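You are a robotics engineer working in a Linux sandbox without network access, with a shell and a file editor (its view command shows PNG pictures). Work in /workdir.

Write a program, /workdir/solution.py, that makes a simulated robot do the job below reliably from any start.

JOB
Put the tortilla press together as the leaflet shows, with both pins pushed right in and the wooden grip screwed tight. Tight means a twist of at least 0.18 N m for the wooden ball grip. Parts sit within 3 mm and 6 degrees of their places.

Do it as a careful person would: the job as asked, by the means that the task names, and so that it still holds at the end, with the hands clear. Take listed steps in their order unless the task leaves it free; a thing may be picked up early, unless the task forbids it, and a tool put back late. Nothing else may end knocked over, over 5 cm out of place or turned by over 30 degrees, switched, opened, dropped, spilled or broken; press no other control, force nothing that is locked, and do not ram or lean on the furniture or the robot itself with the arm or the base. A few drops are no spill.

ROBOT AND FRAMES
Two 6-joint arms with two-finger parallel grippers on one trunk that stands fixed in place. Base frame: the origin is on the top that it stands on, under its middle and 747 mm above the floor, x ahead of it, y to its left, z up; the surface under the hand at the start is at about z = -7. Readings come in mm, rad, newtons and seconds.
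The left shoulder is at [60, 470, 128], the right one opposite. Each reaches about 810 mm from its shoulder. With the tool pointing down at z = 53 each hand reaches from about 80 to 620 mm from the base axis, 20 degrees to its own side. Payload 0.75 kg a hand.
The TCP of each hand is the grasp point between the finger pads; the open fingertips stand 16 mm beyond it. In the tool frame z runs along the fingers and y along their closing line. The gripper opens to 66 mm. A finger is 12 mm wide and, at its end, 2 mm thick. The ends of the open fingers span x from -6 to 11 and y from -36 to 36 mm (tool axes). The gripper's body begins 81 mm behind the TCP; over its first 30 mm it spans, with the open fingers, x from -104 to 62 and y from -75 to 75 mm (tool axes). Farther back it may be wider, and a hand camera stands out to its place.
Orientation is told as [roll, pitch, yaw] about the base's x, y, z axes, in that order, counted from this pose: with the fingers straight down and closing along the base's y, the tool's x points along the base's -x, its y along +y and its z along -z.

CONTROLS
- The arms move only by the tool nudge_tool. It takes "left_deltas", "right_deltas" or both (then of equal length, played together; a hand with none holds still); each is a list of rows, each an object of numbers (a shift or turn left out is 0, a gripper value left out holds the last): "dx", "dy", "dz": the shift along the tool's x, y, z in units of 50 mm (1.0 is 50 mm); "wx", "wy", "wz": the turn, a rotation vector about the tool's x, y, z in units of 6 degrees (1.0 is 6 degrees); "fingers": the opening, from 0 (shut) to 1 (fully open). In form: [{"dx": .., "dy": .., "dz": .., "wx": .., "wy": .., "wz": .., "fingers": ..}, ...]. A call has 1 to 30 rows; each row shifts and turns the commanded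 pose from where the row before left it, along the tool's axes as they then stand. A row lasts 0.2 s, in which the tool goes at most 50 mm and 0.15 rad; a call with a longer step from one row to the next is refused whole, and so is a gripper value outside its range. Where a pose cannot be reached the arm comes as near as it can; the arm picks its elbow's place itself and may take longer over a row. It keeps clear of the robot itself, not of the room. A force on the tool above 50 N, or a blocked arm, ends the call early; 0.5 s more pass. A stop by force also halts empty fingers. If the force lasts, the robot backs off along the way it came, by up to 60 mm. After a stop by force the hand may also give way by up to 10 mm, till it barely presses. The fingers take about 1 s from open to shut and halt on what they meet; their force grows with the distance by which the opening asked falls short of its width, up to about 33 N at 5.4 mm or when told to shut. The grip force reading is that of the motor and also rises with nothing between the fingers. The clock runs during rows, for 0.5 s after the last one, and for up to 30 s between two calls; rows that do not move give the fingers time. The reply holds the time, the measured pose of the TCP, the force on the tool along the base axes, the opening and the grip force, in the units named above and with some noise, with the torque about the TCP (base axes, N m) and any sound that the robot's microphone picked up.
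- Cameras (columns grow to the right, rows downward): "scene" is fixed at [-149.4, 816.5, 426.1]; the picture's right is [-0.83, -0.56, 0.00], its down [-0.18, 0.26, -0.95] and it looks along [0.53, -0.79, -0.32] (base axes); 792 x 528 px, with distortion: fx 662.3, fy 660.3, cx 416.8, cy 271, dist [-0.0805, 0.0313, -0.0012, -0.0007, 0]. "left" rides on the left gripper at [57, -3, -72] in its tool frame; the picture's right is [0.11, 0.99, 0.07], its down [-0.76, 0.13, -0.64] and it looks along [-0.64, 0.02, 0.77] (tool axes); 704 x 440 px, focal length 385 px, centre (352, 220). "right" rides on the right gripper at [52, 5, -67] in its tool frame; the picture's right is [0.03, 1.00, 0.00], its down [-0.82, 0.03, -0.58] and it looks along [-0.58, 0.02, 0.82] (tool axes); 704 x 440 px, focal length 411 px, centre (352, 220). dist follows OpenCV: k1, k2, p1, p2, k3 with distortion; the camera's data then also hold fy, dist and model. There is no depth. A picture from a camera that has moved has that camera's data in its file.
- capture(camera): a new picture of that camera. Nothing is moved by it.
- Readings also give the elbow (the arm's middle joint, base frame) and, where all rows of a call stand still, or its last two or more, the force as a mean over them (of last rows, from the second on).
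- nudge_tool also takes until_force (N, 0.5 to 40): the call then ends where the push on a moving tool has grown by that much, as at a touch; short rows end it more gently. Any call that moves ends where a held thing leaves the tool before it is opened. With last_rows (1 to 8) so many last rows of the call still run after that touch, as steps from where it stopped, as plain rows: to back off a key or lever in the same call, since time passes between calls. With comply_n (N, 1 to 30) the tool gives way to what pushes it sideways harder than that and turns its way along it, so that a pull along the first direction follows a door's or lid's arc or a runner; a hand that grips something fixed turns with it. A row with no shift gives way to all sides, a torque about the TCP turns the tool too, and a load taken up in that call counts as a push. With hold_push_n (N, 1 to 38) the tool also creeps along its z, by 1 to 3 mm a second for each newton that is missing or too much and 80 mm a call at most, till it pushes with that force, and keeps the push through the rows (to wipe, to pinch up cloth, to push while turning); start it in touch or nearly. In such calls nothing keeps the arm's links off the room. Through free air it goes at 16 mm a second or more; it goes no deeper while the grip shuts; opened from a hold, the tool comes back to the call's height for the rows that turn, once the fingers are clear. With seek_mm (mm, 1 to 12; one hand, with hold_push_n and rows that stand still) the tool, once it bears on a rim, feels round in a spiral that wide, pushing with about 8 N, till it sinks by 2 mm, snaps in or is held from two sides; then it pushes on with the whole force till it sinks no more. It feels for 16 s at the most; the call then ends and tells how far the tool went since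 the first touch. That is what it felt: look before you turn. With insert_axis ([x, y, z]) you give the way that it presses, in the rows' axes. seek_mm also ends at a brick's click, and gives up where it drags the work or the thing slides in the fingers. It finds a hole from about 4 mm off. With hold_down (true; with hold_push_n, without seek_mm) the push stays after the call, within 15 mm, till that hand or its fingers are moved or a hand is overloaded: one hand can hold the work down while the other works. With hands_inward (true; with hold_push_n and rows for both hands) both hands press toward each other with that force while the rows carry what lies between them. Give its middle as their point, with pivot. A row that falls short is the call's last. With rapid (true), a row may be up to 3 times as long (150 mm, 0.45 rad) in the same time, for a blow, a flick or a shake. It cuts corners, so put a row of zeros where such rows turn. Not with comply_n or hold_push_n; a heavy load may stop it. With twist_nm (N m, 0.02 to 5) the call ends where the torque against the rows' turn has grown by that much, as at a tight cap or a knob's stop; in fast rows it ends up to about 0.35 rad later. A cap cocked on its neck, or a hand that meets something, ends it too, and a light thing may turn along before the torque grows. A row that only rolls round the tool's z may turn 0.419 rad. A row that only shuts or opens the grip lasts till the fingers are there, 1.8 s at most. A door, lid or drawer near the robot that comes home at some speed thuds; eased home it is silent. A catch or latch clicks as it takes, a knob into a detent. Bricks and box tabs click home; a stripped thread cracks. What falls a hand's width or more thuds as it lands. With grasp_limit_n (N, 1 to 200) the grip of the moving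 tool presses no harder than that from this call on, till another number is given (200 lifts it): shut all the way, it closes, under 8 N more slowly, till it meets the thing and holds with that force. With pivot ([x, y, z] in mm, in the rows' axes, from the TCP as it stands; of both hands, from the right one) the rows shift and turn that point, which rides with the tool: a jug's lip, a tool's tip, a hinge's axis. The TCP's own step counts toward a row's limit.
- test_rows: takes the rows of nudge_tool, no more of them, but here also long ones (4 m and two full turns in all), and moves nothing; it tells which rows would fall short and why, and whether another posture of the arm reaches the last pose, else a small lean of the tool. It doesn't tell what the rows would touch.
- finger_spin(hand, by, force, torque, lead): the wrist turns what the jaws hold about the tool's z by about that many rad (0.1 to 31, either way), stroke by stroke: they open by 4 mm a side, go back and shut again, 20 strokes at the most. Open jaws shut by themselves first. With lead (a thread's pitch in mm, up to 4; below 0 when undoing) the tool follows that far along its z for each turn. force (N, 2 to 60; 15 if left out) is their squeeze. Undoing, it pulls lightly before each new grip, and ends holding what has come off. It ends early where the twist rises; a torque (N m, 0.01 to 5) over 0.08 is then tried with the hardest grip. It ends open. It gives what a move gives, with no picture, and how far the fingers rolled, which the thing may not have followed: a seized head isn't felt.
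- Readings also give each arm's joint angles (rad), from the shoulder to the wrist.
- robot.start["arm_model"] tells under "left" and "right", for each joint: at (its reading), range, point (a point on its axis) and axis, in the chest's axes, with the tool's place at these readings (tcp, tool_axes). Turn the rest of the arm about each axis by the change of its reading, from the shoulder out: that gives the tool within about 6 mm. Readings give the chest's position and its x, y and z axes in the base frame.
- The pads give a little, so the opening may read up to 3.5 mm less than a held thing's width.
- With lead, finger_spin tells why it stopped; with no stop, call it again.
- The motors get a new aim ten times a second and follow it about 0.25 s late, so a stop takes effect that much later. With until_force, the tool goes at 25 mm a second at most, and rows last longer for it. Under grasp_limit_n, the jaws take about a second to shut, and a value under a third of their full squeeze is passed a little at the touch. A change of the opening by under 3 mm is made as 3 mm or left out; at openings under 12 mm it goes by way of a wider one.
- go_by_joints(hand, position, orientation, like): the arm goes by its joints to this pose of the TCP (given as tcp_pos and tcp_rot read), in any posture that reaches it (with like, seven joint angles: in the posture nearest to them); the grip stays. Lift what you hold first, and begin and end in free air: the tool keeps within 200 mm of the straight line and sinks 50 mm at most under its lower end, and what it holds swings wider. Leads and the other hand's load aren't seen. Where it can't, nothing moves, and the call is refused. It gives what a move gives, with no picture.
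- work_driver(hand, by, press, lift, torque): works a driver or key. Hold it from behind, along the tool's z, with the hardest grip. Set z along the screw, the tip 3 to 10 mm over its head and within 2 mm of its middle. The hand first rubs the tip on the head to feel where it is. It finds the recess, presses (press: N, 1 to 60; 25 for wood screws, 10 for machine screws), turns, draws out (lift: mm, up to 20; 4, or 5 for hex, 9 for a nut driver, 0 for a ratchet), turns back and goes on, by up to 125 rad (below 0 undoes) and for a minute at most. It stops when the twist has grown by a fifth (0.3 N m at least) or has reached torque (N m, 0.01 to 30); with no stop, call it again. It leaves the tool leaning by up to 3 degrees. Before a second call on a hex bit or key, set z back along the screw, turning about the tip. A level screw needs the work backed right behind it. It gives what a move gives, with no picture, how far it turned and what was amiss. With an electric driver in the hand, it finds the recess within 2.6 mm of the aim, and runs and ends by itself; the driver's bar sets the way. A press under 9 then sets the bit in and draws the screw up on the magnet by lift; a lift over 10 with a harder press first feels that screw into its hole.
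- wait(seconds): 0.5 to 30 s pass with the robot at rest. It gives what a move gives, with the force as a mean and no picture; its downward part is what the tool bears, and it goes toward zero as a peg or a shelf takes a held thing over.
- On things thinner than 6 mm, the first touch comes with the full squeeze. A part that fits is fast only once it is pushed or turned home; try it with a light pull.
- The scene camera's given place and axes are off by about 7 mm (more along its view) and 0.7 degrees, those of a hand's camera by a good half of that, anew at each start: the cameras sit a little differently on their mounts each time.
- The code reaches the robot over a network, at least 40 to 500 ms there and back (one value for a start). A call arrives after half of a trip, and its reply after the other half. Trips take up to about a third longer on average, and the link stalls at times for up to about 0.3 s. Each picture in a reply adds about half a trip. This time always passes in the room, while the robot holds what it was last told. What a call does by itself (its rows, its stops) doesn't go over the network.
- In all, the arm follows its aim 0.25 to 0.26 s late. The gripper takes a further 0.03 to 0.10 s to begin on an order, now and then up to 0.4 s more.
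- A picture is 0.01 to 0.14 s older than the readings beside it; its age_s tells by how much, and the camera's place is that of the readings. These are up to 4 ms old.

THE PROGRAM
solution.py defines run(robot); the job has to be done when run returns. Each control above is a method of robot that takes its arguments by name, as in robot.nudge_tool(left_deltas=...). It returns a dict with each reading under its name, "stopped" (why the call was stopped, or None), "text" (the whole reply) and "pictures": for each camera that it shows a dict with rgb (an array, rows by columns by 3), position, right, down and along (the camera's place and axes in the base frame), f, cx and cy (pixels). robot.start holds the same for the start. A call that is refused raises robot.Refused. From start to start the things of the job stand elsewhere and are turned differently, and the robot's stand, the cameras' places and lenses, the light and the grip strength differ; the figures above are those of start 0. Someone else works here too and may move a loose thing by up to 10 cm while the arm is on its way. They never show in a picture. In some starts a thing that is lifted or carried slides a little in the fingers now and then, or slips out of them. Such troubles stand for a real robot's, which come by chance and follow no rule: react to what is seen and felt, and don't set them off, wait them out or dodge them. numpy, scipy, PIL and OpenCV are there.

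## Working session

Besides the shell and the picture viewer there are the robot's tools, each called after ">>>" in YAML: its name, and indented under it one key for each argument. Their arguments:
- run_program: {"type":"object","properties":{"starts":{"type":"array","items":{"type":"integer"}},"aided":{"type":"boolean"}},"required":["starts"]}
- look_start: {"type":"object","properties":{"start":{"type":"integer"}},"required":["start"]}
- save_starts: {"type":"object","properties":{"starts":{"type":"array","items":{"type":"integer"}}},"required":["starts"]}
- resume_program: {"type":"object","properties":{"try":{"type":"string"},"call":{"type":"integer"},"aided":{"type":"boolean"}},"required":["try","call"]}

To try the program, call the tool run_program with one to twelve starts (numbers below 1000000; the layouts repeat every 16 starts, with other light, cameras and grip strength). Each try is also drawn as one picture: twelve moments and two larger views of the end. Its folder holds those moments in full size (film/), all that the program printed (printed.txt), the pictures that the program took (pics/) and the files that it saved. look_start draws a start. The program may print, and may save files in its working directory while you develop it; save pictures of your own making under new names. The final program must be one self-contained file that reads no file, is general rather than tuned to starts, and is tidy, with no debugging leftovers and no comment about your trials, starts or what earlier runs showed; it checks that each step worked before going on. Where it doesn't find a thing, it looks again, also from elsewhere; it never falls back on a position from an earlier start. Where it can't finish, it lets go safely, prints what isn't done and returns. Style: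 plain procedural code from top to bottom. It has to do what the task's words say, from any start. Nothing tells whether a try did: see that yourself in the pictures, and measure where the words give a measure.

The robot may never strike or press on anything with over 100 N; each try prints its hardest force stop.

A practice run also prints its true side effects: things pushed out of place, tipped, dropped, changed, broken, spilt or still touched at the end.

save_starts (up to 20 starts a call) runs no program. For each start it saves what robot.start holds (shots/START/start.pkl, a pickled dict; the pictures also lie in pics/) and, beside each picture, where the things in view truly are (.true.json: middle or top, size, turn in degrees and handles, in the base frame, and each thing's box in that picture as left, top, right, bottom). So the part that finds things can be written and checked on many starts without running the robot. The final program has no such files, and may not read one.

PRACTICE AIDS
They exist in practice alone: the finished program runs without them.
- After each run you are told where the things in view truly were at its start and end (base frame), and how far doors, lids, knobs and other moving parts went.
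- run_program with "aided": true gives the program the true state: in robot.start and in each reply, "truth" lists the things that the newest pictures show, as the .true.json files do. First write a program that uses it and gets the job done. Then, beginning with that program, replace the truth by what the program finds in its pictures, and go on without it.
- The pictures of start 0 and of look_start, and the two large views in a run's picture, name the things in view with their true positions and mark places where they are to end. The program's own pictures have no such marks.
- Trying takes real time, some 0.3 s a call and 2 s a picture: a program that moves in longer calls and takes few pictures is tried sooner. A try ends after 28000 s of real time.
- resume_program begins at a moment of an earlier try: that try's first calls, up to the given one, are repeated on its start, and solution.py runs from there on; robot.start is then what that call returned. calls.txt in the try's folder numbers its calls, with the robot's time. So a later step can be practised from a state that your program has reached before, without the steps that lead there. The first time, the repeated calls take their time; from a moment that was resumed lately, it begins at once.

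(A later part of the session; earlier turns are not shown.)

```bash
cd /workdir && cat dev/p2_find.py dev/p3_move.py
```

```text
# ---------------------------------------------------------------- finding the parts

GREEN = np.array([-0.7, -0.3])
CELL = 2.5
GRID = np.dstack(np.meshgrid(np.arange(70, 640, CELL), np.arange(-620, 660, CELL), 0, indexing="ij"))
COLOUR = {"base": "not green", "plate": "not green", "lever": "not green", "grip": "wood",
          "first pin": "red", "second pin": "red"}
MIDDLE = {"base": 18 * Z, "plate": 5 * Z, "lever": 105 * Y, "grip": 23 * Z,
          "first pin": ZERO, "second pin": ZERO}
# How a part may rest: its roll, and the height of its middle over the board.
RESTS = {"base": [(0, 18)], "plate": [(0, 5)], "lever": [(0, 13)], "first pin": [(0, 10)],
         "second pin": [(0, 10)], "grip": [(0, 21), (np.pi, 10), (75 * DEG, 14)]}
SLANT = {"base": 0.002, "plate": 0.02, "lever": 0.04, "grip": (0.1, 0.1, 0),
         "first pin": (0, 0.2, 0), "second pin": (0, 0.2, 0)}


def ground():
    return where("base")[2, 3] if "base" in W["est"] else 4.0


def middle(name):
    return spot(name, MIDDLE[name])


def learn_colours(hand, shots):
    """Notes how grey and the board's green look to this camera."""
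    tints = np.vstack([shot["tint"][(shot["free"] > 0) & (shot["rgb"][..., 1] > 50)][::20]
                       for shot in shots])
    greenness = (tints @ GREEN).clip(-0.25, 0.6)
    divide = np.percentile(greenness, (10, 95)).mean()
    for _ in range(6):
        grey = greenness < divide
        divide = 0.55 * np.median(greenness[grey]) + 0.45 * np.median(greenness[~grey])
    W["colours"][hand] = np.median(tints[grey], 0), divide


def coloured(shot, colour):
    grey, divide = W["colours"][shot["hand"]]
    red, blue = np.moveaxis(shot["tint"] - grey, 2, 0)
    if colour == "red":
        return (red > 0.4) & (red - blue > 0.35)
    if colour == "wood":
        return (red > 0.12) & (red - blue > 0.3) & (blue < -0.5 * red)
    return (shot["tint"] @ GREEN > divide) == (colour == "green")


def from_above(shot, image, height):
    """The image as it would lie on a level plane; zero where the camera doesn't see well."""
    camera = place(shot["hand"] + " camera", W["est"], shot["joints"])[0]
    near = np.linalg.norm(GRID - camera[:3, 3], axis=2) < 1.8 * camera[2, 3] + 30
    return sample(np.float32(image) * shot["free"], project(shot, camera, GRID + height * Z)) * near


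def find_board(shots):
    """The green board's middle, with x toward the leaflet, and its half width and length."""
    votes = sum(from_above(shot, coloured(shot, "green") - 0.4, ground()) for shot in shots)
    green = cv2.morphologyEx(np.uint8(votes > 0), cv2.MORPH_OPEN, np.ones((9, 9), np.uint8))
    if green.sum() < 5000:
        raise Setback("the green board isn't in sight")
    centre, sides, angle = cv2.minAreaRect(np.float32(GRID[green > 0][:, :2]))
    across = np.arctan(np.tan((angle + 90 * (sides[0] > sides[1])) * DEG))
    W["board"], W["board size"] = pose((*centre, 0), across * Z), np.sort(sides) / 2


def footprint(name, T, points):
    """Which of the points lie straight below the part when it has that pose."""
    below, eye = points.reshape(-1, 3) * [1, 1, 0] - 200 * Z, T[:3, 3] + 1e5 * Z
    covered = hidden(SHAPES[name]["hulls"], apply(inv(T), eye) / size(), apply(inv(T), below) / size())
    return covered.reshape(points.shape[:-1])


def resting(name, at, yaw, roll, height):
    return (pose((*at[:2], ground() + height * size()), yaw * Z) @ turn(roll * X)
            @ pose(-size() * MIDDLE[name]))


def outline_matches(shot, name):
    """Places and turns at which the part's colour and outline show, each with its score."""
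    height = ground() + RESTS[name][0][1]
    solid = from_above(shot, coloured(shot, "not green") - 0.5, height)
    colour = cv2.GaussianBlur(from_above(shot, coloured(shot, COLOUR[name]), height), (0, 0), 2)
    allowed = (colour > 0.35) & (apply(inv(W["board"]), GRID)[..., 0] < W["board size"][0] + 12)
    if not allowed.any():
        return []
    half = 54
    cells = CELL * np.dstack(np.mgrid[-half:half + 1, -half:half + 1, 0:1])
    template = np.float32(footprint(name, resting(name, ZERO, 0, *RESTS[name][0]), cells))
    template = cv2.GaussianBlur(template, (0, 0), 1) - cv2.GaussianBlur(template, (0, 0), 5)
    template /= template.clip(0).sum()
    yaws = [0] if name == "grip" else range(0, 360, 5)
    scores = np.array([cv2.filter2D(solid, -1, cv2.warpAffine(
        template, cv2.getRotationMatrix2D((half, half), yaw, 1), template.shape)) for yaw in yaws])
    scores = (scores + colour * (COLOUR[name] != "not green")) * allowed
    peaks = (scores > 0.3) & (scores == maximum_filter(scores, (7, 17, 17), mode="wrap"))
    return [(scores[k, i, j], GRID[i, j], yaws[k] * DEG, shot) for k, i, j in np.argwhere(peaks)]


def pick_pose(name, guesses, shots):
    """Tries each guess of a pose, first on its own picture. Keeps the one that the pictures bear out."""
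    start = W["est"], W["cov"]
    best = 0, *start
    for guess, own in guesses:
        W["est"], W["cov"] = dict(start[0]), start[1].copy()
        up = abs(guess[2, :3])
        assume(name, guess, 30 - 25 * up, SLANT[name] + 0.2 * up)
        proof = 0
        for shot in [own] + [shot for shot in shots if shot is not own]:
            quality, est, cov = fit(shot, name, 9 if shot is own else 40)
            if quality > GOOD_FIT:
                W["est"], W["cov"] = est, cov
                proof += (quality - 0.8 * GOOD_FIT) * np.sqrt(len(in_sight(shot, name, est)[0]))
            elif shot is own:
                break
        if proof > best[0]:
            best = proof, W["est"], W["cov"]
    proof, W["est"], W["cov"] = best
    return proof > 0


def search(name, shots):
    """Looks for a part anywhere in these pictures."""
    taken = [middle(other) for other in PINS if name in PINS and other != name and other in W["est"]]
    matches = [match for shot in shots for match in outline_matches(shot, name)
               if all(length((match[1] - other)[:2]) > 14 for other in taken)]
    guesses = [(where(name), shot) for shot in shots if name in W["est"]]
    for _, at, yaw, shot in sorted(matches, key=lambda match: -match[0])[:2 if name == "grip" else 6]:
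        for roll, height in RESTS[name]:
            turns = 8 if 0 < roll < 3 else 2 if name in ("base", "lever") else 1
            guesses += [(resting(name, at, yaw + 2 * np.pi * i / turns, roll, height), shot)
                        for i in range(turns)]
    return pick_pose(name, guesses, shots)
# ---------------------------------------------------------------- moving

PAD = np.array([2.5, 0, 10])  # the point of the tool at which things are held
STIFFNESS = 1000 * np.array([43, 265, 227, 78, 37, 30])  # N mm per rad
FINGERTIP = np.array([0, 0, 16.4])
HAND_BALLS = np.array([(0, 50, -97, 30), (0, -50, -97, 30), (0, 0, -105, 38), (-75, 0, -108, 33),
                       (45, 0, -85, 22), (0, 0, -150, 40), (0, 0, -200, 40)])
FINGER_BALLS = np.array([(2.5, 1, 11, 5), (2, 4, 0, 9), (0, 9, -15, 14), (-2, 16, -35, 20),
                         (-4, 24, -58, 24)])


def hand_of(name):
    """The hand that a part rides with, or None."""
    while name and name not in HANDS:
        name = W["parent"].get(name)
    return name


def tool_for(name, goal):
    """The pose of the hand that puts what it holds, or itself, at goal."""
    return goal @ inv(where(name)) @ where(hand_of(name))


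def part_points(names):
    return np.vstack([np.zeros((0, 3))] + [spot(name, SHAPES[name]["edges"][::4, :3])
                                           for name in names if name in W["est"]])


def obstacles(*but):
    return part_points(name for name in PARTS if name not in but and not hand_of(name))


def arm_balls(hand, tool, width):
    """Centres and radii of balls that cover fingers, hand and forearm; the last is the elbow."""
    q = joints_for(hand, tool)
    elbow = SHOULDER[hand] + apply(turn(q[0] * Z) @ turn(q[1] * Y), UPPER_ARM)
    centres = apply(tool, np.vstack(both_fingers(FINGER_BALLS[:, :3], width) + [HAND_BALLS[:, :3]]))
    forearm = np.linspace(centres[-1], elbow, 6)[1:]
    return (np.vstack([centres, forearm]),
            np.r_[FINGER_BALLS[:, 3], FINGER_BALLS[:, 3], HAND_BALLS[:, 3], [35] * 5])


def gap_to(points, centres, radii):
    """The least gap between the balls and posts that reach up to the points."""
    apart = centres[:, None] - points
    apart[..., 2] = apart[..., 2].clip(0)
    return (np.linalg.norm(apart, axis=2).min(1, initial=999) - radii).min()


def room_for(hand, tool, width=66):
    """The least gap between an arm and the leaflet, camera pole, wall and other arm."""
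    centres, radii = arm_balls(hand, tool, width)
    others, other_radii = arm_balls(OTHER[hand], where(OTHER[hand]), opening(OTHER[hand]))
    gaps = [np.linalg.norm(centres[:, :2], axis=1) - 55, centres[:, 1] + 580,
            (np.linalg.norm(centres[:, None] - others, axis=2) - other_radii).min(1)]
    if "board" in W:
        gaps.append(W["board size"][0] + 25 + 0.35 * centres[:, 2] - apply(inv(W["board"]), centres)[:, 0])
    return (np.array(gaps) - radii).min()


def rows_along(path):
    steps = [inv(a) @ b for a, b in zip(path, path[1:])]
    return [dict(zip(("dx", "dy", "dz", "wx", "wy", "wz"),
                     np.r_[T[:3, 3] / 50, rotation_of(T) / (6 * DEG)].tolist())) for T in steps]


def nudge(hand, rows, **options):
    """Plays the rows. False if they were stopped."""
    for i in range(0, len(rows), 30):
        stopped = read(W["robot"].nudge_tool(**{hand + "_deltas": rows[i:i + 30]}, **options))["stopped"]
        for holder, (name, width) in W["held"].items():
            if opening(holder) < 0.45 * width:
                raise Setback(f"the {name} has slipped from the fingers")
        if stopped:
            return False
    return True


def way(hand, q, by, count):
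    """Poses of the tool as the joints turn: a straight line if it is short, and never below one."""
    path = [chain(hand, q + t * by)[0] for t in np.linspace(0, 1, count + 1)]
    for T, straight in zip(path, np.linspace(path[0][:3, 3], path[-1][:3, 3], count + 1)):
        T[:3, 3] = straight if abs(by).max() < 0.45 else [*T[:2, 3], max(T[2, 3], straight[2])]
    return path


def move_joints(hand, by, step=30, share=1.0, **options):
    """Turns the joints, each after taking up that share of the lead which its friction asks for."""
    q, old = W["joints"][hand], W["lead"][hand]
    full = np.where(abs(by) > 1e-6, np.sign(by) * JOINT_LAG, old)
    lead = old + share * (full - old)
    count, excess = 0, 2
    while excess > 1:
        count = max(count + 1, int(count * excess))
        path = way(hand, q + JOINT_SAG + lead, by, count)
        excess = max(max(length(T[:3, 3]) / step, length(rotation_of(T)) / 0.11)
                     for T in (inv(a) @ b for a, b in zip(path, path[1:])))
    aim = chain(hand, q + JOINT_SAG + old)[0]
    done = nudge(hand, rows_along([aim] + path[1 if abs(by).max() < 0.03 else 0:]), **options)
    went = W["joints"][hand] - q
    lead = np.clip(lead + by - went, -JOINT_LAG, JOINT_LAG)
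    W["lead"][hand] = lead + (full - lead) * np.clip(went * np.sign(by) / 0.02, 0, 1)
    return done


def move(name, goal, step=30, **options):
    """Moves a hand, or the part that it holds, to goal."""
    hand = hand_of(name)
    q = np.clip(joints_for(hand, tool_for(name, goal)), JOINT_LOW - 0.05, JOINT_HIGH + 0.05)
    by = q - W["joints"][hand]
    by[abs(by) < [0.001, 0.001, 0.002, 0.008, 0.008, 0.008]] = 0
    return move_joints(hand, by, step, **options)


def levers(hand, point):
    """How a point that rides with the hand moves as each joint turns."""
    twists = chain(hand, W["joints"][hand] + W["est"][hand + " joints"])[1]
    return twists[:3] + np.cross(twists[3:].T, point).T


def settle(name, goal, point=ZERO, within=1.0, tries=12):
    """Brings a point of a hand or held part to where goal puts it, with the three big joints."""
    hand = hand_of(name)
    for _ in range(tries):
        here = apply(where(name), point)
        miss = point - apply(inv(goal), here)
        if (abs(miss) < within).all():
            return
        miss[abs(miss) < 0.5 * np.array(within)] = 0
        arms = levers(hand, here)[:, :3]
        by = np.linalg.solve(arms, goal[:3, :3] @ miss)
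        by[abs(by) * np.linalg.norm(arms, axis=0) < 0.35 * np.min(within)] = 0
        move_joints(hand, np.r_[0.8 * by / max(1, abs(by).max() / 0.06), ZERO], 2, 0.6)


def force(hand):
    return np.array(W["reply"][hand + "_ft_force"])


def bear(hand, push):
    """Winds up or eases the soft joints until the fingers push with about that force."""
    arms = levers(hand, apply(where(hand), PAD))
    move_joints(hand, arms.T @ (push + force(hand)) / STIFFNESS, 6, 0)
    W["lead"][hand] = np.zeros(6)


def travel(name, goal):
    """Goes up, over and down to goal, no higher than it takes to pass clear of everything."""
    hand = hand_of(name)
    ends = [where(hand), tool_for(name, goal)]
    load = apply(inv(ends[0]), part_points(part for part in PARTS if hand_of(part) == hand))
    load = np.vstack([load, *both_fingers(FINGERTIP, opening(hand))])
    posts, plans = obstacles(), []
    for height in (30, 45, 60, 80, 100, 125, 160):
        over = [raised(T, max(0, ground() + height - apply(T, load)[:, 2].min())) for T in ends]
        a, b = (joints_for(hand, T) for T in over)
        gap = min(min(gap_to(posts, apply(T, load), 0), room_for(hand, T, opening(hand)) + 8,
                      gap_to(posts, *arm_balls(hand, T, opening(hand))),
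                      apply(T, load)[:, 2].min() - ground() - 10) for T in way(hand, a, b - a, 14))
        plans.append((min(gap, 15) - 0.02 * height, over))
        if gap > 15:
            break
    over = max(plans, key=lambda plan: plan[0])[1]
    if over[0][2, 3] > ends[0][2, 3] + 2:
        move(hand, over[0], 20)
    move(hand, over[1], 22 if len(load) > 2 else 35)
    if over[1][2, 3] > ends[1][2, 3] + 2:
        move(hand, ends[1], 15)


def fingers(hand, width, **options):
    nudge(hand, [{"fingers": float(np.clip(width / 66, 0, 1))}, {}], **options)


def view_pose(hand, target, bearing, dip, distance):
    """The tool's pose from which the camera sees target just off the fingertips."""
    eye = W["est"][hand + " camera"][:3, 3] * [1, 0, 1]
    sight = unit(np.array([16, 0, 16]) - eye)
    T = turn(bearing * Z) @ turn((np.arctan2(-sight[0], sight[2]) + dip + np.pi / 2) * Y)
    return pose(target - apply(T, eye + distance * sight)) @ T


def look(hand, target, bearing, dip, distance, room=20):
    """A picture of target, from as near to the wished view as the arm can safely go."""
    changes = [(swing, nod, farther) for swing in range(-180, 180, 15)
               for nod in (0, -12, 12, -24, 24, 36) for farther in (0, -30, 40, 90, 150)
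               if 12 * DEG < dip + nod * DEG < 85 * DEG]
    posts = obstacles()
    others, radii = arm_balls(OTHER[hand], where(OTHER[hand]), opening(OTHER[hand]))
    for swing, nod, farther in sorted(changes, key=lambda c: length(np.array(c) / (30, 20, 60))):
        goal = view_pose(hand, target, bearing + swing * DEG, dip + nod * DEG, distance + farther)
        sight = np.linspace((goal @ W["est"][hand + " camera"])[:3, 3], target, 12)[:-3, None]
        if (joint_margin(hand, goal) > 0.03 and goal[2, 3] > ground() + 55 and room_for(hand, goal) > room
                and gap_to(posts, *arm_balls(hand, goal, 66)) > 25
                and (np.linalg.norm(sight - others, axis=2) - radii).min() > 5):
            travel(hand, goal)
            break
    if opening(hand) < 60:
        fingers(hand, 66)
    return snap(hand)


def park(hand):
    goal = pose((300, 400 * SIDE[hand], 170), np.pi * Y)
    if length(where(hand)[:3, 3] - goal[:3, 3]) > 30:
        travel(hand, goal)
```

```bash
cd /workdir && cat dev/p4_look.py dev/p5_take.py
```

```text
# ---------------------------------------------------------------- looking for a part

# Wide views for the left hand, mirrored for the right: x, y, bearing and dip in degrees.
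WIDE_VIEWS = ((320, 370, -30, 70), (330, 210, -62, 70), (310, 25, -70, 55))
MORE_VIEWS = ((420, 150, -35, 55), (190, 140, -95, 65), (200, 300, -70, 80), (430, 330, -10, 60),
              (330, 510, 10, 70))


def wide_look(hand, x, y, bearing, dip):
    return look(hand, np.array([x, y * SIDE[hand], 0]), bearing * SIDE[hand] * DEG, dip * DEG, 355)


def glimpse(name, shots):
    """Notes roughly where a part lies, without trusting so small a likeness any further."""
    est, cov = dict(W["est"]), W["cov"].copy()
    if not search(name, shots):
        return False
    T, W["est"], W["cov"] = where(name), est, cov
    assume(name, T, 10, 0.05)
    return True


def survey():
    """Looks over the whole table with both hands, and learns how their cameras sit."""
    shots = {}
    for hand in HANDS:
        shots[hand] = [wide_look(hand, *view) for view in WIDE_VIEWS]
        for shot in shots[hand]:
            see(shot, hand)
        learn_colours(hand, shots[hand])
        park(hand)
    find_board(shots["left"] + shots["right"])
    search("base", shots["right"]) or search("base", shots["left"])
    for name in PARTS[1:]:
        glimpse(name, shots[OWNER[name]])
    for hand in HANDS[::-1]:
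        locate("base", hand)
    find_board(shots["left"] + shots["right"])


def look_around(name, hand):
    """Takes wide views, first with this hand and then with the other, until the part shows."""
    for eye in (hand, OTHER[hand]):
        if eye not in W["held"]:
            park(OTHER[eye])
            for views in (WIDE_VIEWS, MORE_VIEWS):
                if glimpse(name, [wide_look(eye, *view) for view in views]):
                    return
    raise Setback(f"the {name} is nowhere to be seen")


def locate(name, hand):
    """Measures a part's pose from two sides, and follows it if it isn't where it was."""
    found = name in W["est"]
    for attempt in range(5):
        if not found:
            look_around(name, hand)
        park(OTHER[hand])
        target = middle(name)
        bearing = heading(target - SHOULDER[hand]) + (0, 0, 0.3, -0.3, 0.5)[attempt]
        distance = 240 if COLOUR[name] == "not green" else 195
        shots = [look(hand, target, bearing + SIDE[hand] * swing * DEG, dip * DEG, distance)
                 for swing, dip in ((-35, 42), (35, 58))]
        if name == "base":
            loosen(name, (2, 2, 0), 0.02 * Z)
            if all([see(shot, name) for shot in shots]):
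                return shots
        found = search(name, shots)
        if found and length(middle(name) - target) < 45:
            if all(fit(shot, name)[0] > GOOD_FIT for shot in shots):
                return shots
    raise Setback(f"the {name} can't be made out")


def observe(hand, target, dip=35, distance=210, room=20):
    return look(hand, target, heading(target - SHOULDER[hand]), dip * DEG, distance, room)
# ---------------------------------------------------------------- taking and laying down

EYE = {"plate": KNUCKLE, "lever": ZERO}


def fitted(name):
    return W["parent"].get(name) in PARTS


def seat(name):
    """The pose that a part has in the finished press."""
    if name == "grip":
        T = where("lever") @ pose(size() * (STUD_TOP * Y + BOSS_TOP * Z))
        return T @ turn(heading((inv(T) @ where(name))[:3, 0]) * Z)
    if name in PINS:
        return where("base") @ pose(size() * (HINGE[name] + (EAR_FACE + PIN_SHOULDER) * X), np.pi * Z)
    return where("base") @ pose(size() * (HINGE[name] - EYE[name]))


def miss(name):
    """Where a part's eye, tip or neck is from its place, in the axes that it has there."""
    point = PIN_TIP if name in PINS else EYE.get(name, ZERO)
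    return apply(inv(seat(name)), spot(name, point)) - size() * point


def shaft():
    return size() * (PIN_TIP[0] - PIN_SHOULDER)


def engaged(name):
    """Whether a pin's tip is in its hinge, or the grip's neck over the stud."""
    x, y, z = miss(name)
    if name in PINS:
        return 2.5 - shaft() < x < 4 and abs(y) < 2.5 and abs(z) < 2.5 + min(4, x + shaft() - 2.5)
    return name == "grip" and np.hypot(x, y) < 3 and -3 < z < 7


def grasp(point, yaw, pitch):
    """The tool's pose in a part's axes: from above, leaning back by pitch from the heading yaw."""
    return pose(size() * np.array(point), yaw * DEG * Z) @ turn((180 - pitch) * DEG * Y) @ pose(-PAD)


def ball_grasp(yaw):
    return grasp(21 * Z, yaw, 0) @ pose(1.5 * X)


def grasps_for(name):
    """How wide a part is where it is taken, and the grasps for it, each with its cost."""
    if name in PINS:
        return 17.8, [(abs(pitch - 24) / 15, grasp(-X, 0, pitch)) for pitch in (8, 16, 24, 30)]
    if name in EYE:
        width, point, toward_eye = ((11.2, (0, 6, 16), 90) if name == "plate"
                                    else (13.2, (0, 108, -0.5), -90))
        return width, [(abs(pitch) / 30 + (yaw != toward_eye), grasp(point, yaw, pitch))
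                       for yaw in (90, -90) for pitch in (0, 15, 30, -15, -30)]
    up, yaws = where(name)[2, :3], range(0, 360, 20)
    if up[2] > 0.7:
        return 31.4, [(0, ball_grasp(yaw)) for yaw in yaws]
    if up[2] < -0.7:
        return 20.4, [(0, turn(np.pi * X) @ grasp(-5 * Z, yaw, 0)) for yaw in yaws]
    lying = turn(heading(up) * Z) @ pose(3 * Z, np.pi / 2 * Y)
    return 20.4, [(0, lying @ grasp(ZERO, yaw, 0)) for yaw in (0, 180)]


def strain(hand, tool, width, posts):
    """Near zero for a pose that the arm takes with ease, and the more the tighter it gets."""
    return (30 * max(0, 0.15 - joint_margin(hand, tool, raised(tool, 40)))
            + 0.2 * max(0, 12 - room_for(hand, tool, width))
            + 0.4 * max(0, 3 - gap_to(posts, *arm_balls(hand, tool, width)))
            + 0.02 * abs(joints_for(hand, tool)[5]))


def close_on(name, hand, hold, width, away=Z):
    """Closes the fingers on a part that is so wide, coming from the side away."""
    width *= size()
    travel(hand, pose(45 * away) @ where(name) @ hold)
    if not see(snap(hand), name):
        raise Setback(f"the {name} is no longer where it was")
    fingers(hand, width + 20)
    for distance, within in ((16, 2.5), (0, 1.3)):
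        goal = pose(distance * away) @ where(name) @ hold
        move(hand, goal, 8)
        settle(hand, goal, PAD, within, 5)
    before = inv(where(hand)) @ where(name)
    fingers(hand, 0, grasp_limit_n=200)
    note('closed on', name, round(opening(hand) - width, 1), apply(before @ hold, PAD) - PAD)
    if not -4.5 < opening(hand) - width < 2.5:
        fingers(hand, width + 20)
        raise Setback(f"the fingers have missed the {name}")
    pad, across = apply(before @ hold, PAD), (before @ hold)[:3, 1]
    return pose(pad * [1, 0, 1], np.cross(across, Y)) @ pose(-pad) @ before


def loosen_in_hand(name, shift, swing):
    """Allows for a held part having slid between the pads, and swung about them."""
    T = inv(W["est"][name]) @ pose(PAD)
    R = T[:3, :3]
    root = (np.block([[R, np.cross(T[:3, 3], R.T).T], [0 * R, R]])
            * [shift, shift / 3, shift, swing / 2, swing, swing / 3])
    W["cov"][SLOT[name], SLOT[name]] += root @ root.T


def note_held(name, hand, in_hand):
    assume(name, in_hand, 0, 0, hand)
    loosen_in_hand(name, 1.5, 0.04)
    W["held"][hand] = name, opening(hand)


def see_held(name, shots):
    """Fits a held part to the pictures, allowing for a bigger slide if a small one won't do."""
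    for shift, swing in ((0, 0), (4, 0.15)):
        loosen_in_hand(name, shift, swing)
        if any([see(shot, name) for shot in shots]):
            return True
    return False


def take(name, hand):
    """Grasps a part so that it can also be brought to its place, and lifts it if it lies loose."""
    locate(name, hand)
    (width, grasps), posts = grasps_for(name), obstacles(name)
    ends = [where(name)] + [seat(name)] * (name != "grip")
    hold = min(grasps, key=lambda g: g[0] + sum(
        strain(hand, T @ g[1], width + 20, near) for T, near in zip(ends, (posts, posts[:0]))))[1]
    W["taken from"] = where(name)
    note_held(name, hand, close_on(name, hand, hold, width))
    if not engaged(name):
        move(hand, raised(where(hand), 30), 10)
    see_held(name, [snap(hand)])
    mark(name + ' held')


def let_go(hand, parent=None):
    """Opens the fingers, if they hold a part, and lifts the hand clear."""
    if hand in W["held"]:
        name, width = W["held"].pop(hand)
        attach(name, parent)
        loosen(name, 2, SLANT[name] + 0.03 * Z)
        fingers(hand, width + 14)
    move(hand, raised(where(hand), 45), 12)


def watch(name, shift=0.4, swing=0.015, both=False):
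    """Measures the held part and the press, with its hand's camera or with both."""
    hand = hand_of(name)
    loosen_in_hand(name, shift, swing)
    loosen("base", (shift, shift, 0), swing / 3 * Z)
    shots = [snap(eye) for eye in ((OTHER[hand], hand) if both else (hand,))]
    press = ("base", "lever") if name == "grip" else ("base",)
    return all([see_held(name, shots), any([see(shot, part) for shot in shots for part in press])])


def bring(name, offset, view=None):
    """Carries the held part to that offset from its place, following the press if it has been
    moved. With a view (dip, distance, room) the other hand looks on."""
    eye = OTHER[hand_of(name)]
    for _ in range(3):
        travel(name, seat(name) @ offset)
        if view:
            observe(eye, spot("base", REACH[name][0] if name == "grip" else HINGE[name]), *view)
        if watch(name, 2, 0.05, bool(view)):
            return
        locate("base", eye)
        park(eye)
        if awkwardness(base_state()[None], obstacles(*PARTS), name)[0] > 25:
            break
    raise Setback("the base isn't where it was")


def lower_between_ears(name):
    eye, over = size() * EYE[name], 17.5 * size() + 2.5
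    bring(name, pose((over + 10) * Z), (35, 210, 20))
    for _ in range(6):
        move(name, raised(seat(name), over), 6)
        settle(name, raised(seat(name), over), eye, (0.5, 1.2, 1.8))
        settle(name, raised(seat(name), 9), eye, (0.5, 1.2, 4), 2)
        watch(name, 0.6, 0.04, True)
        note('between', miss(name))
        if miss(name)[2] < 14 and abs(miss(name)[0]) < 2:
            move(name, raised(seat(name), 4), 3)
            settle(name, raised(seat(name), 1.5), eye, (1.5, 0.7, 1.5), 8)
            return
    raise Setback(f"the {name} doesn't go between its ears")


def lies_right(name):
    askew = length(rotation_of(inv(seat(name)) @ where(name)))
    note('lies', name, miss(name), askew / DEG)
    return (abs(miss(name)) < (2.5, 1.5, 2.5)).all() and askew < 4.5 * DEG


def lay(name):
    hand = W["worker"][name]
    take(name, hand)
    lower_between_ears(name)
    let_go(hand)
    shots = [snap(eye) for eye in (OTHER[hand], hand)]
    seen = [[see(shot, part) for part in (name, "base")][0] for shot in shots]
    if not (any(seen) and lies_right(name)):
        raise Setback(f"the {name} doesn't lie in its place")
    attach(name, "base")
```

```bash
cd /workdir && cat dev/p6_slide.py dev/p7_pins.py
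```

```text
# ---------------------------------------------------------------- making room and reach

# For each step, the point of the base that the hand works at, and how far from its shoulder it may be.
REACH = {"plate": (ZERO, 560), "first pin": (LOW_HINGE + 33 * X, 590), "lever": (ZERO, 560),
         "second pin": (TALL_HINGE + 33 * X, 590), "grip": (TALL_HINGE + STUD_TOP, 540)}


def base_state():
    T = where("base")
    return np.array([*T[:2, 3], heading(T[:3, 0])])


def in_base_axes(states, points):
    """The points' level coordinates in the axes of a base at each of the states (x, y, yaw)."""
    turned = ((points[:, 0] - states[:, :1] + 1j * (points[:, 1] - states[:, 1:2]))
              * np.exp(-1j * states[:, 2:])) / size()
    return turned.real, turned.imag


def crowding(states, posts):
    """By how many mm a base at each of the states is too near to other parts or the board's edge."""
    x, y = in_base_axes(states, posts)
    gap = np.minimum(np.hypot(x, y) - 81, np.hypot(x, abs(y) - 92) - 30).min(1, initial=99)
    beyond = abs(apply(inv(W["board"]), states * [1, 1, 0])[:, :2]) + 90 * size() - W["board size"]
    return 2 * ((8 - gap).clip(0) + beyond.clip(0).sum(1))


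def awkwardness(states, posts, name):
    """By how many mm reach and room fall short for fitting a part. A pin has to go in along the
    arm's reach, where the arm pushes well and gives way sideways."""
    point, reach = REACH[name]
    shoulder = in_base_axes(states, SHOULDER[W["worker"][name]][None])
    x, y = shoulder[0][:, 0] - point[0], shoulder[1][:, 0] - point[1]
    short = (size() * np.hypot(x, y) - reach).clip(0)
    if name in PINS:
        short += 2 * (abs(np.arctan2(y, x)) / DEG - 12).clip(0)
    if name in ("first pin", "grip"):
        turned = states[:, 2] - heading(W["board"][:3, 0])
        ahead = apply(inv(W["board"]), states * [1, 1, 0])[:, 0] - size() * point[1] * np.sin(turned)
        short += 0.7 * (ahead + 30 - W["board size"][0]).clip(0)
    if name == "first pin":
        x, y = in_base_axes(states, posts[posts[:, 2] > ground() + 12])
        short += np.minimum(45 - abs(x - 68), 28 - abs(y - point[1])).max(1, initial=0)
    return short


def slide_path(start, change):
    """States along a slide that shifts early and turns late."""
    t = np.linspace(0, 1, 9)[1:, None]
    return start + change * np.c_[np.minimum(1, 1.6 * t), np.minimum(1, 1.6 * t), t ** 1.5]


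def slide_cost(changes, posts, steps):
    states = base_state() + changes
    return (crowding(states, posts) + 0.05 * np.linalg.norm(changes * [1, 1, 80], axis=1)
            + sum(weight * awkwardness(states, posts, name)
                  for weight, name in zip((1.5, 0.5, 0.5, 0.5), steps)))


def plan_slide(name):
    """The change of the base's state that suits this step and the next; None if none is needed."""
    steps = STEPS[STEPS.index(name):]
    posts = part_points(steps)[::2]
    if awkwardness(base_state()[None], posts, name)[0] < 12:
        return None
    steps = steps[:1] if name == "plate" else steps
    changes = np.mgrid[-160:161:10, -200:201:10, -180:180:5].reshape(3, -1).T * [1, 1, DEG]
    changes = changes[np.argsort(slide_cost(changes, posts[:0], steps))[:6000]]
    cost = slide_cost(changes, posts, steps)
    best = min(np.argsort(cost)[:400],
               key=lambda i: cost[i] + 0.4 * crowding(slide_path(base_state(), changes[i]), posts).max())
    return changes[best] if length(changes[best] * [1, 1, 100]) > 12 else None


def slide_base(change):
    """Slides the press over the board, by a free pair of ears or else by the pinned lever."""
    path = [where("base")] + [pose((x, y, ground() + 1), yaw * Z)
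                              for x, y, yaw in slide_path(base_state(), change)]
    handles = [(49, HINGE[pin] + Z - X) for pin in PINS[::-1] if not fitted(pin)] or [(13.2, 53 * Z)]
    posts, plans = obstacles("base", *filter(fitted, PARTS)), []
    for hand, (rank, (width, point)), yaw, pitch in product(HANDS, enumerate(handles), (90, -90),
                                                            (0, 20, -20)):
        hold = grasp(point, yaw, pitch)
        rolls = np.diff([joints_for(hand, T @ hold)[5] for T in path[:1] + path])
        costs = np.maximum.accumulate([strain(hand, T @ hold, 66, posts) for T in path] + 9 * (abs(rolls) > 2))
        plans += [(costs[end] + abs(pitch) / 40 + rank + 0.6 * (8 - end), hand, hold, width, end)
                  for end in (4, 5, 6, 7, 8)]
    cost, hand, hold, width, end = min(plans, key=lambda plan: plan[0])
    note('slide', base_state() / [1, 1, DEG], change / [1, 1, DEG], hand, round(cost, 1), end, hold[:3, 3])
    park(OTHER[hand])
    close_on("base", hand, hold, width)
    for T in path[1:end + 1] + [path[end]]:
        move(hand, T @ hold, 8)
        if abs(opening(hand) - size() * width) > 5:
            break
    bear(hand, ZERO)
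    T = where(hand) @ inv(hold)
    assume("base", pose((*T[:2, 3], ground()), heading(T[:3, 0]) * Z), (5, 5, 1), SLANT["base"] + 0.05 * Z)
    fingers(hand, 66)
    let_go(hand)
    locate("base", hand)
    shots = locate("base", OTHER[hand])
    note('slid', base_state() / [1, 1, DEG])
    for name, pin in zip(EYE, PINS):
        if fitted(name) and not fitted(pin):
            loosen(name, (0.5, 2, 0), 0.02 * Z)
            if not (any([see(shot, name) for shot in shots]) and lies_right(name)):
                attach(name, None)
                raise Setback(f"the {name} has shifted")


def make_room(name):
    if plan_slide(name) is not None:
        for part in EYE:
            if not fitted(part):
                locate(part, OWNER[part])
    for _ in range(4):
        change = plan_slide(name)
        if change is None:
            return
        slide_base(change)
# ---------------------------------------------------------------- the pins

def pin_pose(name, out, roll=0):
    """A pin on its hinge's axis, that far short of being right in."""
    return seat(name) @ pose(-out * X, roll * DEG * X)


def enter_hinge(name, roll):
    """Aims the held pin's tip at the hole, and feeds it in by short steps."""
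    tip = size() * PIN_TIP
    bring(name, pose((-shaft() - 14, 0, 3), roll * DEG * X))
    for _ in range(8):
        move(name, pin_pose(name, shaft() + 9, roll), 5)
        settle(name, pin_pose(name, shaft() + 6), tip, (2.5, 2.5, 1.5), 6)
        watch(name)
        settle(name, pin_pose(name, shaft() + 3), tip, (1.8, 0.7, 0.7))
        for _ in range(4):
            if miss(name)[0] < 3 - shaft():
                settle(name, pin_pose(name, -miss(name)[0] - 4), tip, (0.5, 0.5, 0.8), 1)
        seen = watch(name, 1.2, 0.04)
        note('entered', miss(name) + shaft() * X)
        if seen and engaged(name):
            return
    raise Setback(f"the {name} doesn't find its hole")


def hold_down(name):
    """Presses the plate down with the free hand, as near to the pin's hinge as there is room."""
    hand, plans = OTHER[hand_of(name)], []
    nearer = pose(miss(name)[0] * seat(name)[:3, 0])
    for (x, y), swing, pitch in product(((-35, 44), (-45, 38), (-52, 14)), range(-50, 51, 10), (35, 42)):
        at = spot("base", (x, y * np.sign(HINGE[name][1]), 30))
        T = (pose(at, (heading(at - SHOULDER[hand]) + swing * DEG) * Z)
             @ turn((180 - pitch) * DEG * Y) @ pose(-FINGERTIP))
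        plans.append((min(100 * joint_margin(hand, T), 15) + 0.15 * y - 0.01 * abs(swing)
                      + min(room_for(hand, T, 0), room_for(hand, nearer @ T, 0), 12), T))
    goal = max(plans, key=lambda plan: plan[0])[1]
    note('hold down', apply(inv(where("base")) @ goal, FINGERTIP), round(room_for(hand, nearer @ goal, 0)))
    fingers(hand, 4)
    travel(hand, raised(goal, 15))
    settle(hand, raised(goal, 6), FINGERTIP, 2.5, 4)
    settle(hand, raised(goal, -3), FINGERTIP, (4, 4, 2), 1)
    for push in (18, 32):
        bear(hand, -push * Z)
    note('held', apply(inv(where("base")) @ where(hand), FINGERTIP), force(hand))


def push_home(name, roll):
    """Pushes the pin on until its head meets the ear. If it sits so tight that it takes the press
    along, the other hand holds the press. If it won't go, it is drawn out again."""
    hand, helped, stalls, home = hand_of(name), False, 0, False
    for _ in range(40):
        before = -miss(name)[0]
        move(name, pin_pose(name, max(before - (5 if before > shaft() - 18 else 8), -3), roll), 3)
        seen = watch(name, 1.5, 0.04)
        out, push = -miss(name)[0], -force(hand) @ seat(name)[:3, 0]
        stalls = stalls + 1 if before - out < 1.2 or not seen else 0
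        note('  push', miss(name), round(push), base_state() / [1, 1, DEG])
        home = seen and out < 1.3 and stalls > 0
        if home or push > 36 or stalls > 7 or not engaged(name):
            break
        if stalls > 1 and not helped:
            hold_down(name)
            watch(name, 1.5, 0.04)
            helped, stalls = True, 0
    bear(hand, ZERO)
    if home:
        let_go(hand)
    for _ in range(0 if home else 5):
        if -miss(name)[0] < shaft() + 3:
            move(name, pin_pose(name, 20 - miss(name)[0], roll), 4)
            watch(name, 3, 0.06)
    if helped:
        bear(OTHER[hand], ZERO)
        let_go(OTHER[hand])
        park(OTHER[hand])
    return home


def check_pin(name):
    """Looks from above whether the pin's head is against the ear."""
    hand = W["worker"][name]
    park(OTHER[hand])
    assume(name, inv(where("base")) @ seat(name), (3, 0.3, 0.3), 0.01, "base")
    loosen("base", (2, 2, 0), 0.02 * Z)
    for swing in (35, -35):
        target = spot(name, 15 * X)
        shot = look(hand, target, heading(target - SHOULDER[hand]) + swing * DEG, 62 * DEG, 185)
        if see(shot, "base") and see(shot, name):
            note('checked', name, miss(name))
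            if miss(name)[0] > -1.6:
                return
    attach(name, None)
    raise Setback(f"the {name} isn't right in")


def set_pin(name):
    hand = W["worker"][name]
    take(name, hand)
    roll = min((0, 15, -15, 30, -30), key=lambda roll: abs(roll) / 40 + strain(
        hand, tool_for(name, pin_pose(name, 0, roll)), 17, obstacles(*PARTS)))
    for _ in range(2):
        if not engaged(name):
            enter_hinge(name, roll)
        if push_home(name, roll):
            check_pin(name)
            return
    attach(STEPS[STEPS.index(name) - 1], None)
    raise Setback(f"the {name} doesn't go through its hinge")
```

```bash
cd /workdir && cat dev/p8_grip.py dev/p9_run.py dev/wrap.py dev/build.py
```

```text
# ---------------------------------------------------------------- the grip

STROKE_END = 2.3  # how far the wrist rolls to either side
TIGHT = 0.18  # N m


def nearer_hand(name):
    return min(HANDS, key=lambda hand: length(middle(name) - SHOULDER[hand]))


def choose_hand_for_grip():
    """A grip that doesn't stand on its neck is passed to the other hand, which then screws it on."""
    if "grip" not in W["est"]:
        look_around("grip", OWNER["grip"])
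    locate("grip", nearer_hand("grip"))
    if not engaged("grip"):
        hand = nearer_hand("grip")
        W["worker"]["grip"] = hand if where("grip")[2, 2] > 0.7 else OTHER[hand]


def hand_over():
    """Holds the grip out by its neck, for the other hand to take it by the ball."""
    giver, plans = hand_of("grip"), []
    taker, across = OTHER[giver], heading(W["est"]["grip"][1, :3]) / DEG
    for spin, quarter in product(range(0, 360, 15), (0, 180)):
        T = pose((290, 0, 250), SIDE[giver] * np.pi / 2 * X) @ turn(spin * DEG * Z)
        hold = ball_grasp(across + quarter)
        tools = {giver: tool_for("grip", T), taker: T @ hold}
        (a, a_radii), (b, b_radii) = (arm_balls(hand, tool, 40) for hand, tool in tools.items())
        gap = (np.linalg.norm(a[:, None] - b, axis=2) - a_radii[:, None] - b_radii).min()
        plans.append((min(gap, 8) / 10 + sum(
            5 * min(joint_margin(hand, tool), 0.3) - 0.05 * abs(joints_for(hand, tool)[5])
            for hand, tool in tools.items()), T, hold))
    _, goal, hold = max(plans, key=lambda plan: plan[0])
    move(giver, raised(where(giver), 110), 20)
    travel("grip", goal)
    fingers(taker, 66)
    travel(taker, where("grip") @ hold @ pose(-70 * Z))
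    loosen_in_hand("grip", 1, 0.05)
    see_held("grip", [snap(hand) for hand in (giver, taker)])
    in_hand = close_on("grip", taker, hold, 31.4, where("grip")[:3, 2])
    del W["held"][giver]
    note_held("grip", taker, in_hand)
    fingers(giver, 50)
    move(giver, pose(-60 * where("grip")[:3, 2]) @ where(giver), 12)
    park(giver)
    see_held("grip", [snap(taker)])
    mark('handed over')


def lower_on_stud():
    hand, top = hand_of("grip"), size() * (STUD_TOP[2] - BOSS_TOP)
    roll = joints_for(hand, tool_for("grip", seat("grip")))[5]
    bring("grip", pose((top + 12) * Z, roll * Z), (22, 240, 55))
    for _ in range(6):
        move("grip", raised(seat("grip"), top + 6), 5)
        settle("grip", raised(seat("grip"), top + 4), ZERO, (1.5, 1.5, 2), 6)
        watch("grip", both=True)
        settle("grip", raised(seat("grip"), top + 2), ZERO, (0.7, 0.7, 1.5))
        for height in (top - 2, top - 5, top - 8):
            settle("grip", raised(seat("grip"), height), ZERO, (0.8, 0.8, 1.2), 2)
        seen = watch("grip", 0.8, 0.04, True)
        note('on stud', miss("grip"), where("grip")[:2, 2] / DEG, W["est"]["grip"][:3, 3])
        if seen and engaged("grip"):
            return
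    raise Setback("the grip doesn't go on the stud")


def roll_wrist(hand, by, step=0.4, **options):
    count = max(1, int(np.ceil(abs(by) / step)))
    return nudge(hand, [{"wz": float(by / count / (6 * DEG))}] * count, **options)


def twist(hand):
    """The torque against the wrist as it rolls on a little."""
    torques = []
    for _ in range(4):
        roll_wrist(hand, 0.035)
        torques.append(-where(hand)[:3, 2] @ W["reply"][hand + "_ft_torque"])
    return np.mean(torques)


def tighten(hand, idle):
    """Squeezes harder by steps until the twist is well over the mark. The pads slip before the
    thread can come to harm."""
    for squeeze in (17, 24, 200, 200):
        fingers(hand, 0, grasp_limit_n=squeeze)
        torque = twist(hand) - idle
        note('twist', squeeze, round(torque, 2), round(idle, 2))
        if torque > 1.6 * TIGHT or (squeeze > 17 and torque < 0.3 * TIGHT):
            break
    return torque


def grip_on_stud(hand):
    """Measures how far down the grip has come, with the fingers open round it."""
    loosen("grip", (0.4, 0.4, 1.5), 0.02)
    loosen("lever", 0.3, (0.003, 0, 0.006))
    loosen("base", (1, 1, 0), 0.01 * Z)
    for eye in (OTHER[hand], hand):
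        shot = snap(eye)
        if [see(shot, part) for part in ("base", "lever", "grip")][-1]:
            return engaged("grip")
    return False


def screw_tight():
    """Turns the grip down stroke by stroke, with a light squeeze, and then tightens it."""
    hand, idle, torque = hand_of("grip"), None, 0
    fingers(hand, 0, grasp_limit_n=12)
    del W["held"][hand]
    attach("grip", "lever")
    for _ in range(14):
        free = roll_wrist(hand, STROKE_END - W["joints"][hand][5], 0.2, twist_nm=0.1)
        if idle is not None and (not free or miss("grip")[2] < 0.5):
            torque = tighten(hand, idle)
        fingers(hand, 52)
        roll_wrist(hand, -STROKE_END - 0.4 - W["joints"][hand][5])
        if not grip_on_stud(hand):
            break
        note('stroke', free, miss("grip"), base_state() / [1, 1, DEG])
        if torque > 1.1 * TIGHT and miss("grip")[2] < 1.8:
            let_go(hand)
            return
        if idle is None:
            roll_wrist(hand, 0.05)
            idle = twist(hand)
        settle(hand, where("grip") @ pose(30 * size() * Z), ZERO, (1, 1, 2), 6)
        fingers(hand, 0, grasp_limit_n=12)
    attach("grip", None)
    raise Setback("the grip doesn't screw tight")


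def screw_grip():
    take("grip", W["worker"]["grip"] if engaged("grip") else nearer_hand("grip"))
    if where("grip")[2, 2] < 0.7:
        hand_over()
    if hand_of("grip") != W["worker"]["grip"]:
        raise Setback("the grip doesn't lie as it did")
    if not engaged("grip"):
        lower_on_stud()
    mark('on stud')
    screw_tight()
# ---------------------------------------------------------------- the job

def set_aside(name):
    """Lays a held part on the board, clear of the others and near to where it came from."""
    hand, posts, plans = hand_of(name), obstacles()[::3], []
    origin = apply(W["taken from"], size() * MIDDLE[name])
    yaw = heading(W["taken from"][:3, 0])
    for x, y in product(range(200, 441, 40), range(0, 481, 40)):
        T = resting(name, (x, y * SIDE[hand]), yaw, 0, MIDDLE[name][2] + 9 * (name in PINS + ("lever",)))
        if name == "grip":
            T = T @ turn(joints_for(hand, tool_for(name, T))[5] * Z)
        points = apply(T, size() * SHAPES[name]["edges"][::8, :3])
        beyond = (abs(apply(inv(W["board"]), points)[:, :2]) + 15 - W["board size"]).max()
        plans.append((max(0, 25 - gap_to(posts * [1, 1, 0], points * [1, 1, 0], 0)) + 0.5 * max(0, beyond)
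                      + 10 * strain(hand, tool_for(name, T), 45, posts)
                      + 0.02 * length((x, y * SIDE[hand]) - origin[:2]), T))
    goal = min(plans, key=lambda plan: plan[0])[1]
    travel(name, raised(goal, 10))
    settle(name, raised(goal, 1), size() * MIDDLE[name], (8, 8, 1.5), 3)


def clear_hands():
    """Eases both arms, puts down what they still hold, and takes them away from the work."""
    for hand, (name, width) in list(W["held"].items()):
        if opening(hand) < 0.45 * width or engaged(name):
            let_go(hand)
    for hand in sorted(HANDS, key=lambda hand: hand in W["held"]):
        bear(hand, ZERO)
        if hand in W["held"]:
            set_aside(W["held"][hand][0])
        elif opening(hand) > 8:
            fingers(hand, opening(hand) + 8)
        if where(hand)[2, 3] < ground() + 130:
            let_go(hand)
        park(hand)


def next_step():
    """Does the first step that is still to do. True when none is left and the pins are still in."""
    name = next((name for name in STEPS if not fitted(name)), None)
    if name is None:
        for pin in PINS:
            check_pin(pin)
        return True
    if name == "grip":
        choose_hand_for_grip()
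    if not (name in W["est"] and engaged(name)):
        make_room(name)
    if name in EYE:
        lay(name)
    elif name in PINS:
        set_pin(name)
    else:
        screw_grip()
    mark(name)
    return False


def run(robot):
    begin(robot)
    done = False
    for attempt in range(ATTEMPTS + 2):
        try:
            if attempt:
                clear_hands()
            if attempt >= ATTEMPTS:
                break
            if "board" not in W:
                survey()
            elif not done:
                locate("base", HANDS[attempt % 2])
            mark('base known')
            while not done:
                done = next_step()
            for hand in HANDS:
                park(hand)
            print("The tortilla press is put together.")
            return
        except (Setback, robot.Refused) as trouble:
            print(f"Setback: {trouble}.")
            mark('setback')
    print("Not fitted: " + ", ".join(name for name in STEPS if not fitted(name)) + ".")


# ================================================================ development wrapper
import pickle as _pk, copy as _cp, traceback as _tb, time as _tm, base64 as _b64, zlib as _zl
np.set_printoptions(precision=1, suppress=True, linewidth=200)
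_LOG = []
_N = [0]
def _state():
    return _cp.deepcopy({k: v for k, v in W.items() if k not in ("robot", "reply", "shots")})
class _Spy:
    def __init__(s, r): s.r = r; s.start = r.start; s.Refused = r.Refused; s.truth = r.start.get("truth")
    def __getattr__(s, name):
        def call(**kw):
            r = getattr(s.r, name)(**kw); _N[0] += 1
            d = {k: v for k, v in r.items() if k != "pictures"}
            d.update(call=name, kw=kw, n=_N[0])
            if r.get("truth"): s.truth = r["truth"]
            if name == "capture":
                p = dict(r["pictures"][kw["camera"]]); p["rgb"] = cv2.imencode(".jpg", p["rgb"], [cv2.IMWRITE_JPEG_QUALITY, 98, cv2.IMWRITE_JPEG_SAMPLING_FACTOR, cv2.IMWRITE_JPEG_SAMPLING_FACTOR_444])[1]
                d.update(picture=p, state=_state(), reply={k: v for k, v in W["reply"].items() if k != "pictures"}, fits=[])
            else:
                ex = [l for l in r["text"].split("\n") if not l.startswith(("left_", "right_", "chest", "t:")) and "allow a turn" not in l and "mean" not in l and not l.startswith("stops so far")]
                if ex: note("!", " | ".join(ex)[:300])
            _LOG.append(d); return r
        return call
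_snap, _see = snap, see
def snap(hand):
    s = _snap(hand); s["log"] = _LOG[-1]; return s
def see(shot, name, *a, **k):
    before = _state(); res = []; global fit; f0 = fit
    def f1(*a, **k): res.append(f0(*a, **k)); return res[-1]
    fit = f1
    try: ok = _see(shot, name, *a, **k)
    finally: fit = f0
    shot["log"]["fits"].append(dict(name=name, q=res[-1][0], ok=ok, before=before, est=_cp.deepcopy(res[-1][1]), parent=dict(W["parent"])))
    if not ok: note("not seen", shot["log"]["n"], name, res[-1][0])
    return ok
_TXT = []
def note(*a): _TXT.append("[%d] " % _N[0] + " ".join(("%.2f" % x if isinstance(x, float) else str(x)) for x in a))
def mark(tag):
    _LOG.append(dict(call="mark", tag=tag, n=_N[0], state=_state())); note("==", tag, "t=%.0f" % W["reply"]["t"])
def restore(robot, blob):
    W.update(_pk.loads(_zl.decompress(_b64.b64decode(blob)))); W["robot"] = robot; W["reply"] = robot.start; W["shots"] = []
_TN = {"base": "tortilla press base", "plate": "press top plate", "lever": "press lever", "grip": "wooden ball grip", "first pin": "hinge pin", "second pin": "hinge pin"}
_TC = {"base": (0, 0, 31.2), "plate": (0, 13.5, 12.3), "lever": (0, 102.7, 3.7), "grip": (0, 0, 17.8), "first pin": (22.4, 0, 0), "second pin": (22.4, 0, 0)}
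def truth(name):
    c = [t for t in (W["robot"].truth or []) if t["name"] == _TN[name]]
    if name in W["est"]: c.sort(key=lambda t: length(t["centre"] - spot(name, _TC[name])))
    return c[0] if c else None
def cheat(name):
    c = [t for t in W["robot"].start["truth"] if t["name"] == _TN[name]]
    if not c: return
    t = c[-1 if name == "second pin" else 0]
    T = pose(t["centre"], (t["yaw"] + (180 if name in PINS else 0)) * DEG * Z) @ turn((np.pi if name == "grip" and t["tilt"] > 90 else 0) * X) @ pose(-np.array(_TC[name]) * size())
    flat = name in ("base", "plate")
    assume(name, T, (8, 8, 5), (0.002, 0.002, 0.05) if flat else (0.05, 0.1, 0.05))
def tell(*names):
    for n in names:
        t = truth(n); T = where(n)
        print("   ", n, "est", spot(n, _TC[n]), "yaw %.1f" % (heading(T[:3, 0]) / DEG), "true", t and (t["centre"], t["yaw"], t["tilt"]))
_run = globals().get("run")
def run(robot):
    spy = _Spy(robot); t0 = _tm.process_time()
    _LOG.append(dict(call="start", n=0, start={k: (v if k != "pictures" else {c: {a: b for a, b in p.items() if a != "rgb"} for c, p in v.items()}) for k, v in robot.start.items()}))
    try: (globals().get("trial") or _run)(spy)
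    except Exception: print(_tb.format_exc()[-1500:])
    finally:
        mark("end"); note("cpu %.0f s" % (_tm.process_time() - t0)); open("notes.txt", "w").write("\n".join(_TXT) + "\n"); _pk.dump(_LOG, open("log.pkl", "wb"))
# build.py [final | trial.py [run_dir mark]] -> solution.py
import sys,glob,pickle,base64,zlib
s='\n\n'.join(open(f).read() for f in sorted(glob.glob('/workdir/dev/p[0-9]_*.py')))
import re
if sys.argv[1:]==['final']: s=re.sub(r'(?m)^ *(note|mark)\(.*\n','',s)
else:
    s+=open('/workdir/dev/wrap.py').read()
    open('/workdir/dev/lib.py','w').write(s)
    if len(sys.argv)>2:
        m=[d for d in pickle.load(open(glob.glob('/workdir/runs/'+sys.argv[2]+'*')[0]+'/log.pkl','rb')) if d['call']=='mark' and d['tag']==sys.argv[3]][-1]
        s+='\nBLOB=%r\n_N[0]=%d\n'%(base64.b64encode(zlib.compress(pickle.dumps(m['state']))),m['n']);print('resume at call',m['n'])
    if len(sys.argv)>1: s+=open(sys.argv[1]).read()
open('/workdir/solution.py','w').write(s);compile(s,'s','exec')
```

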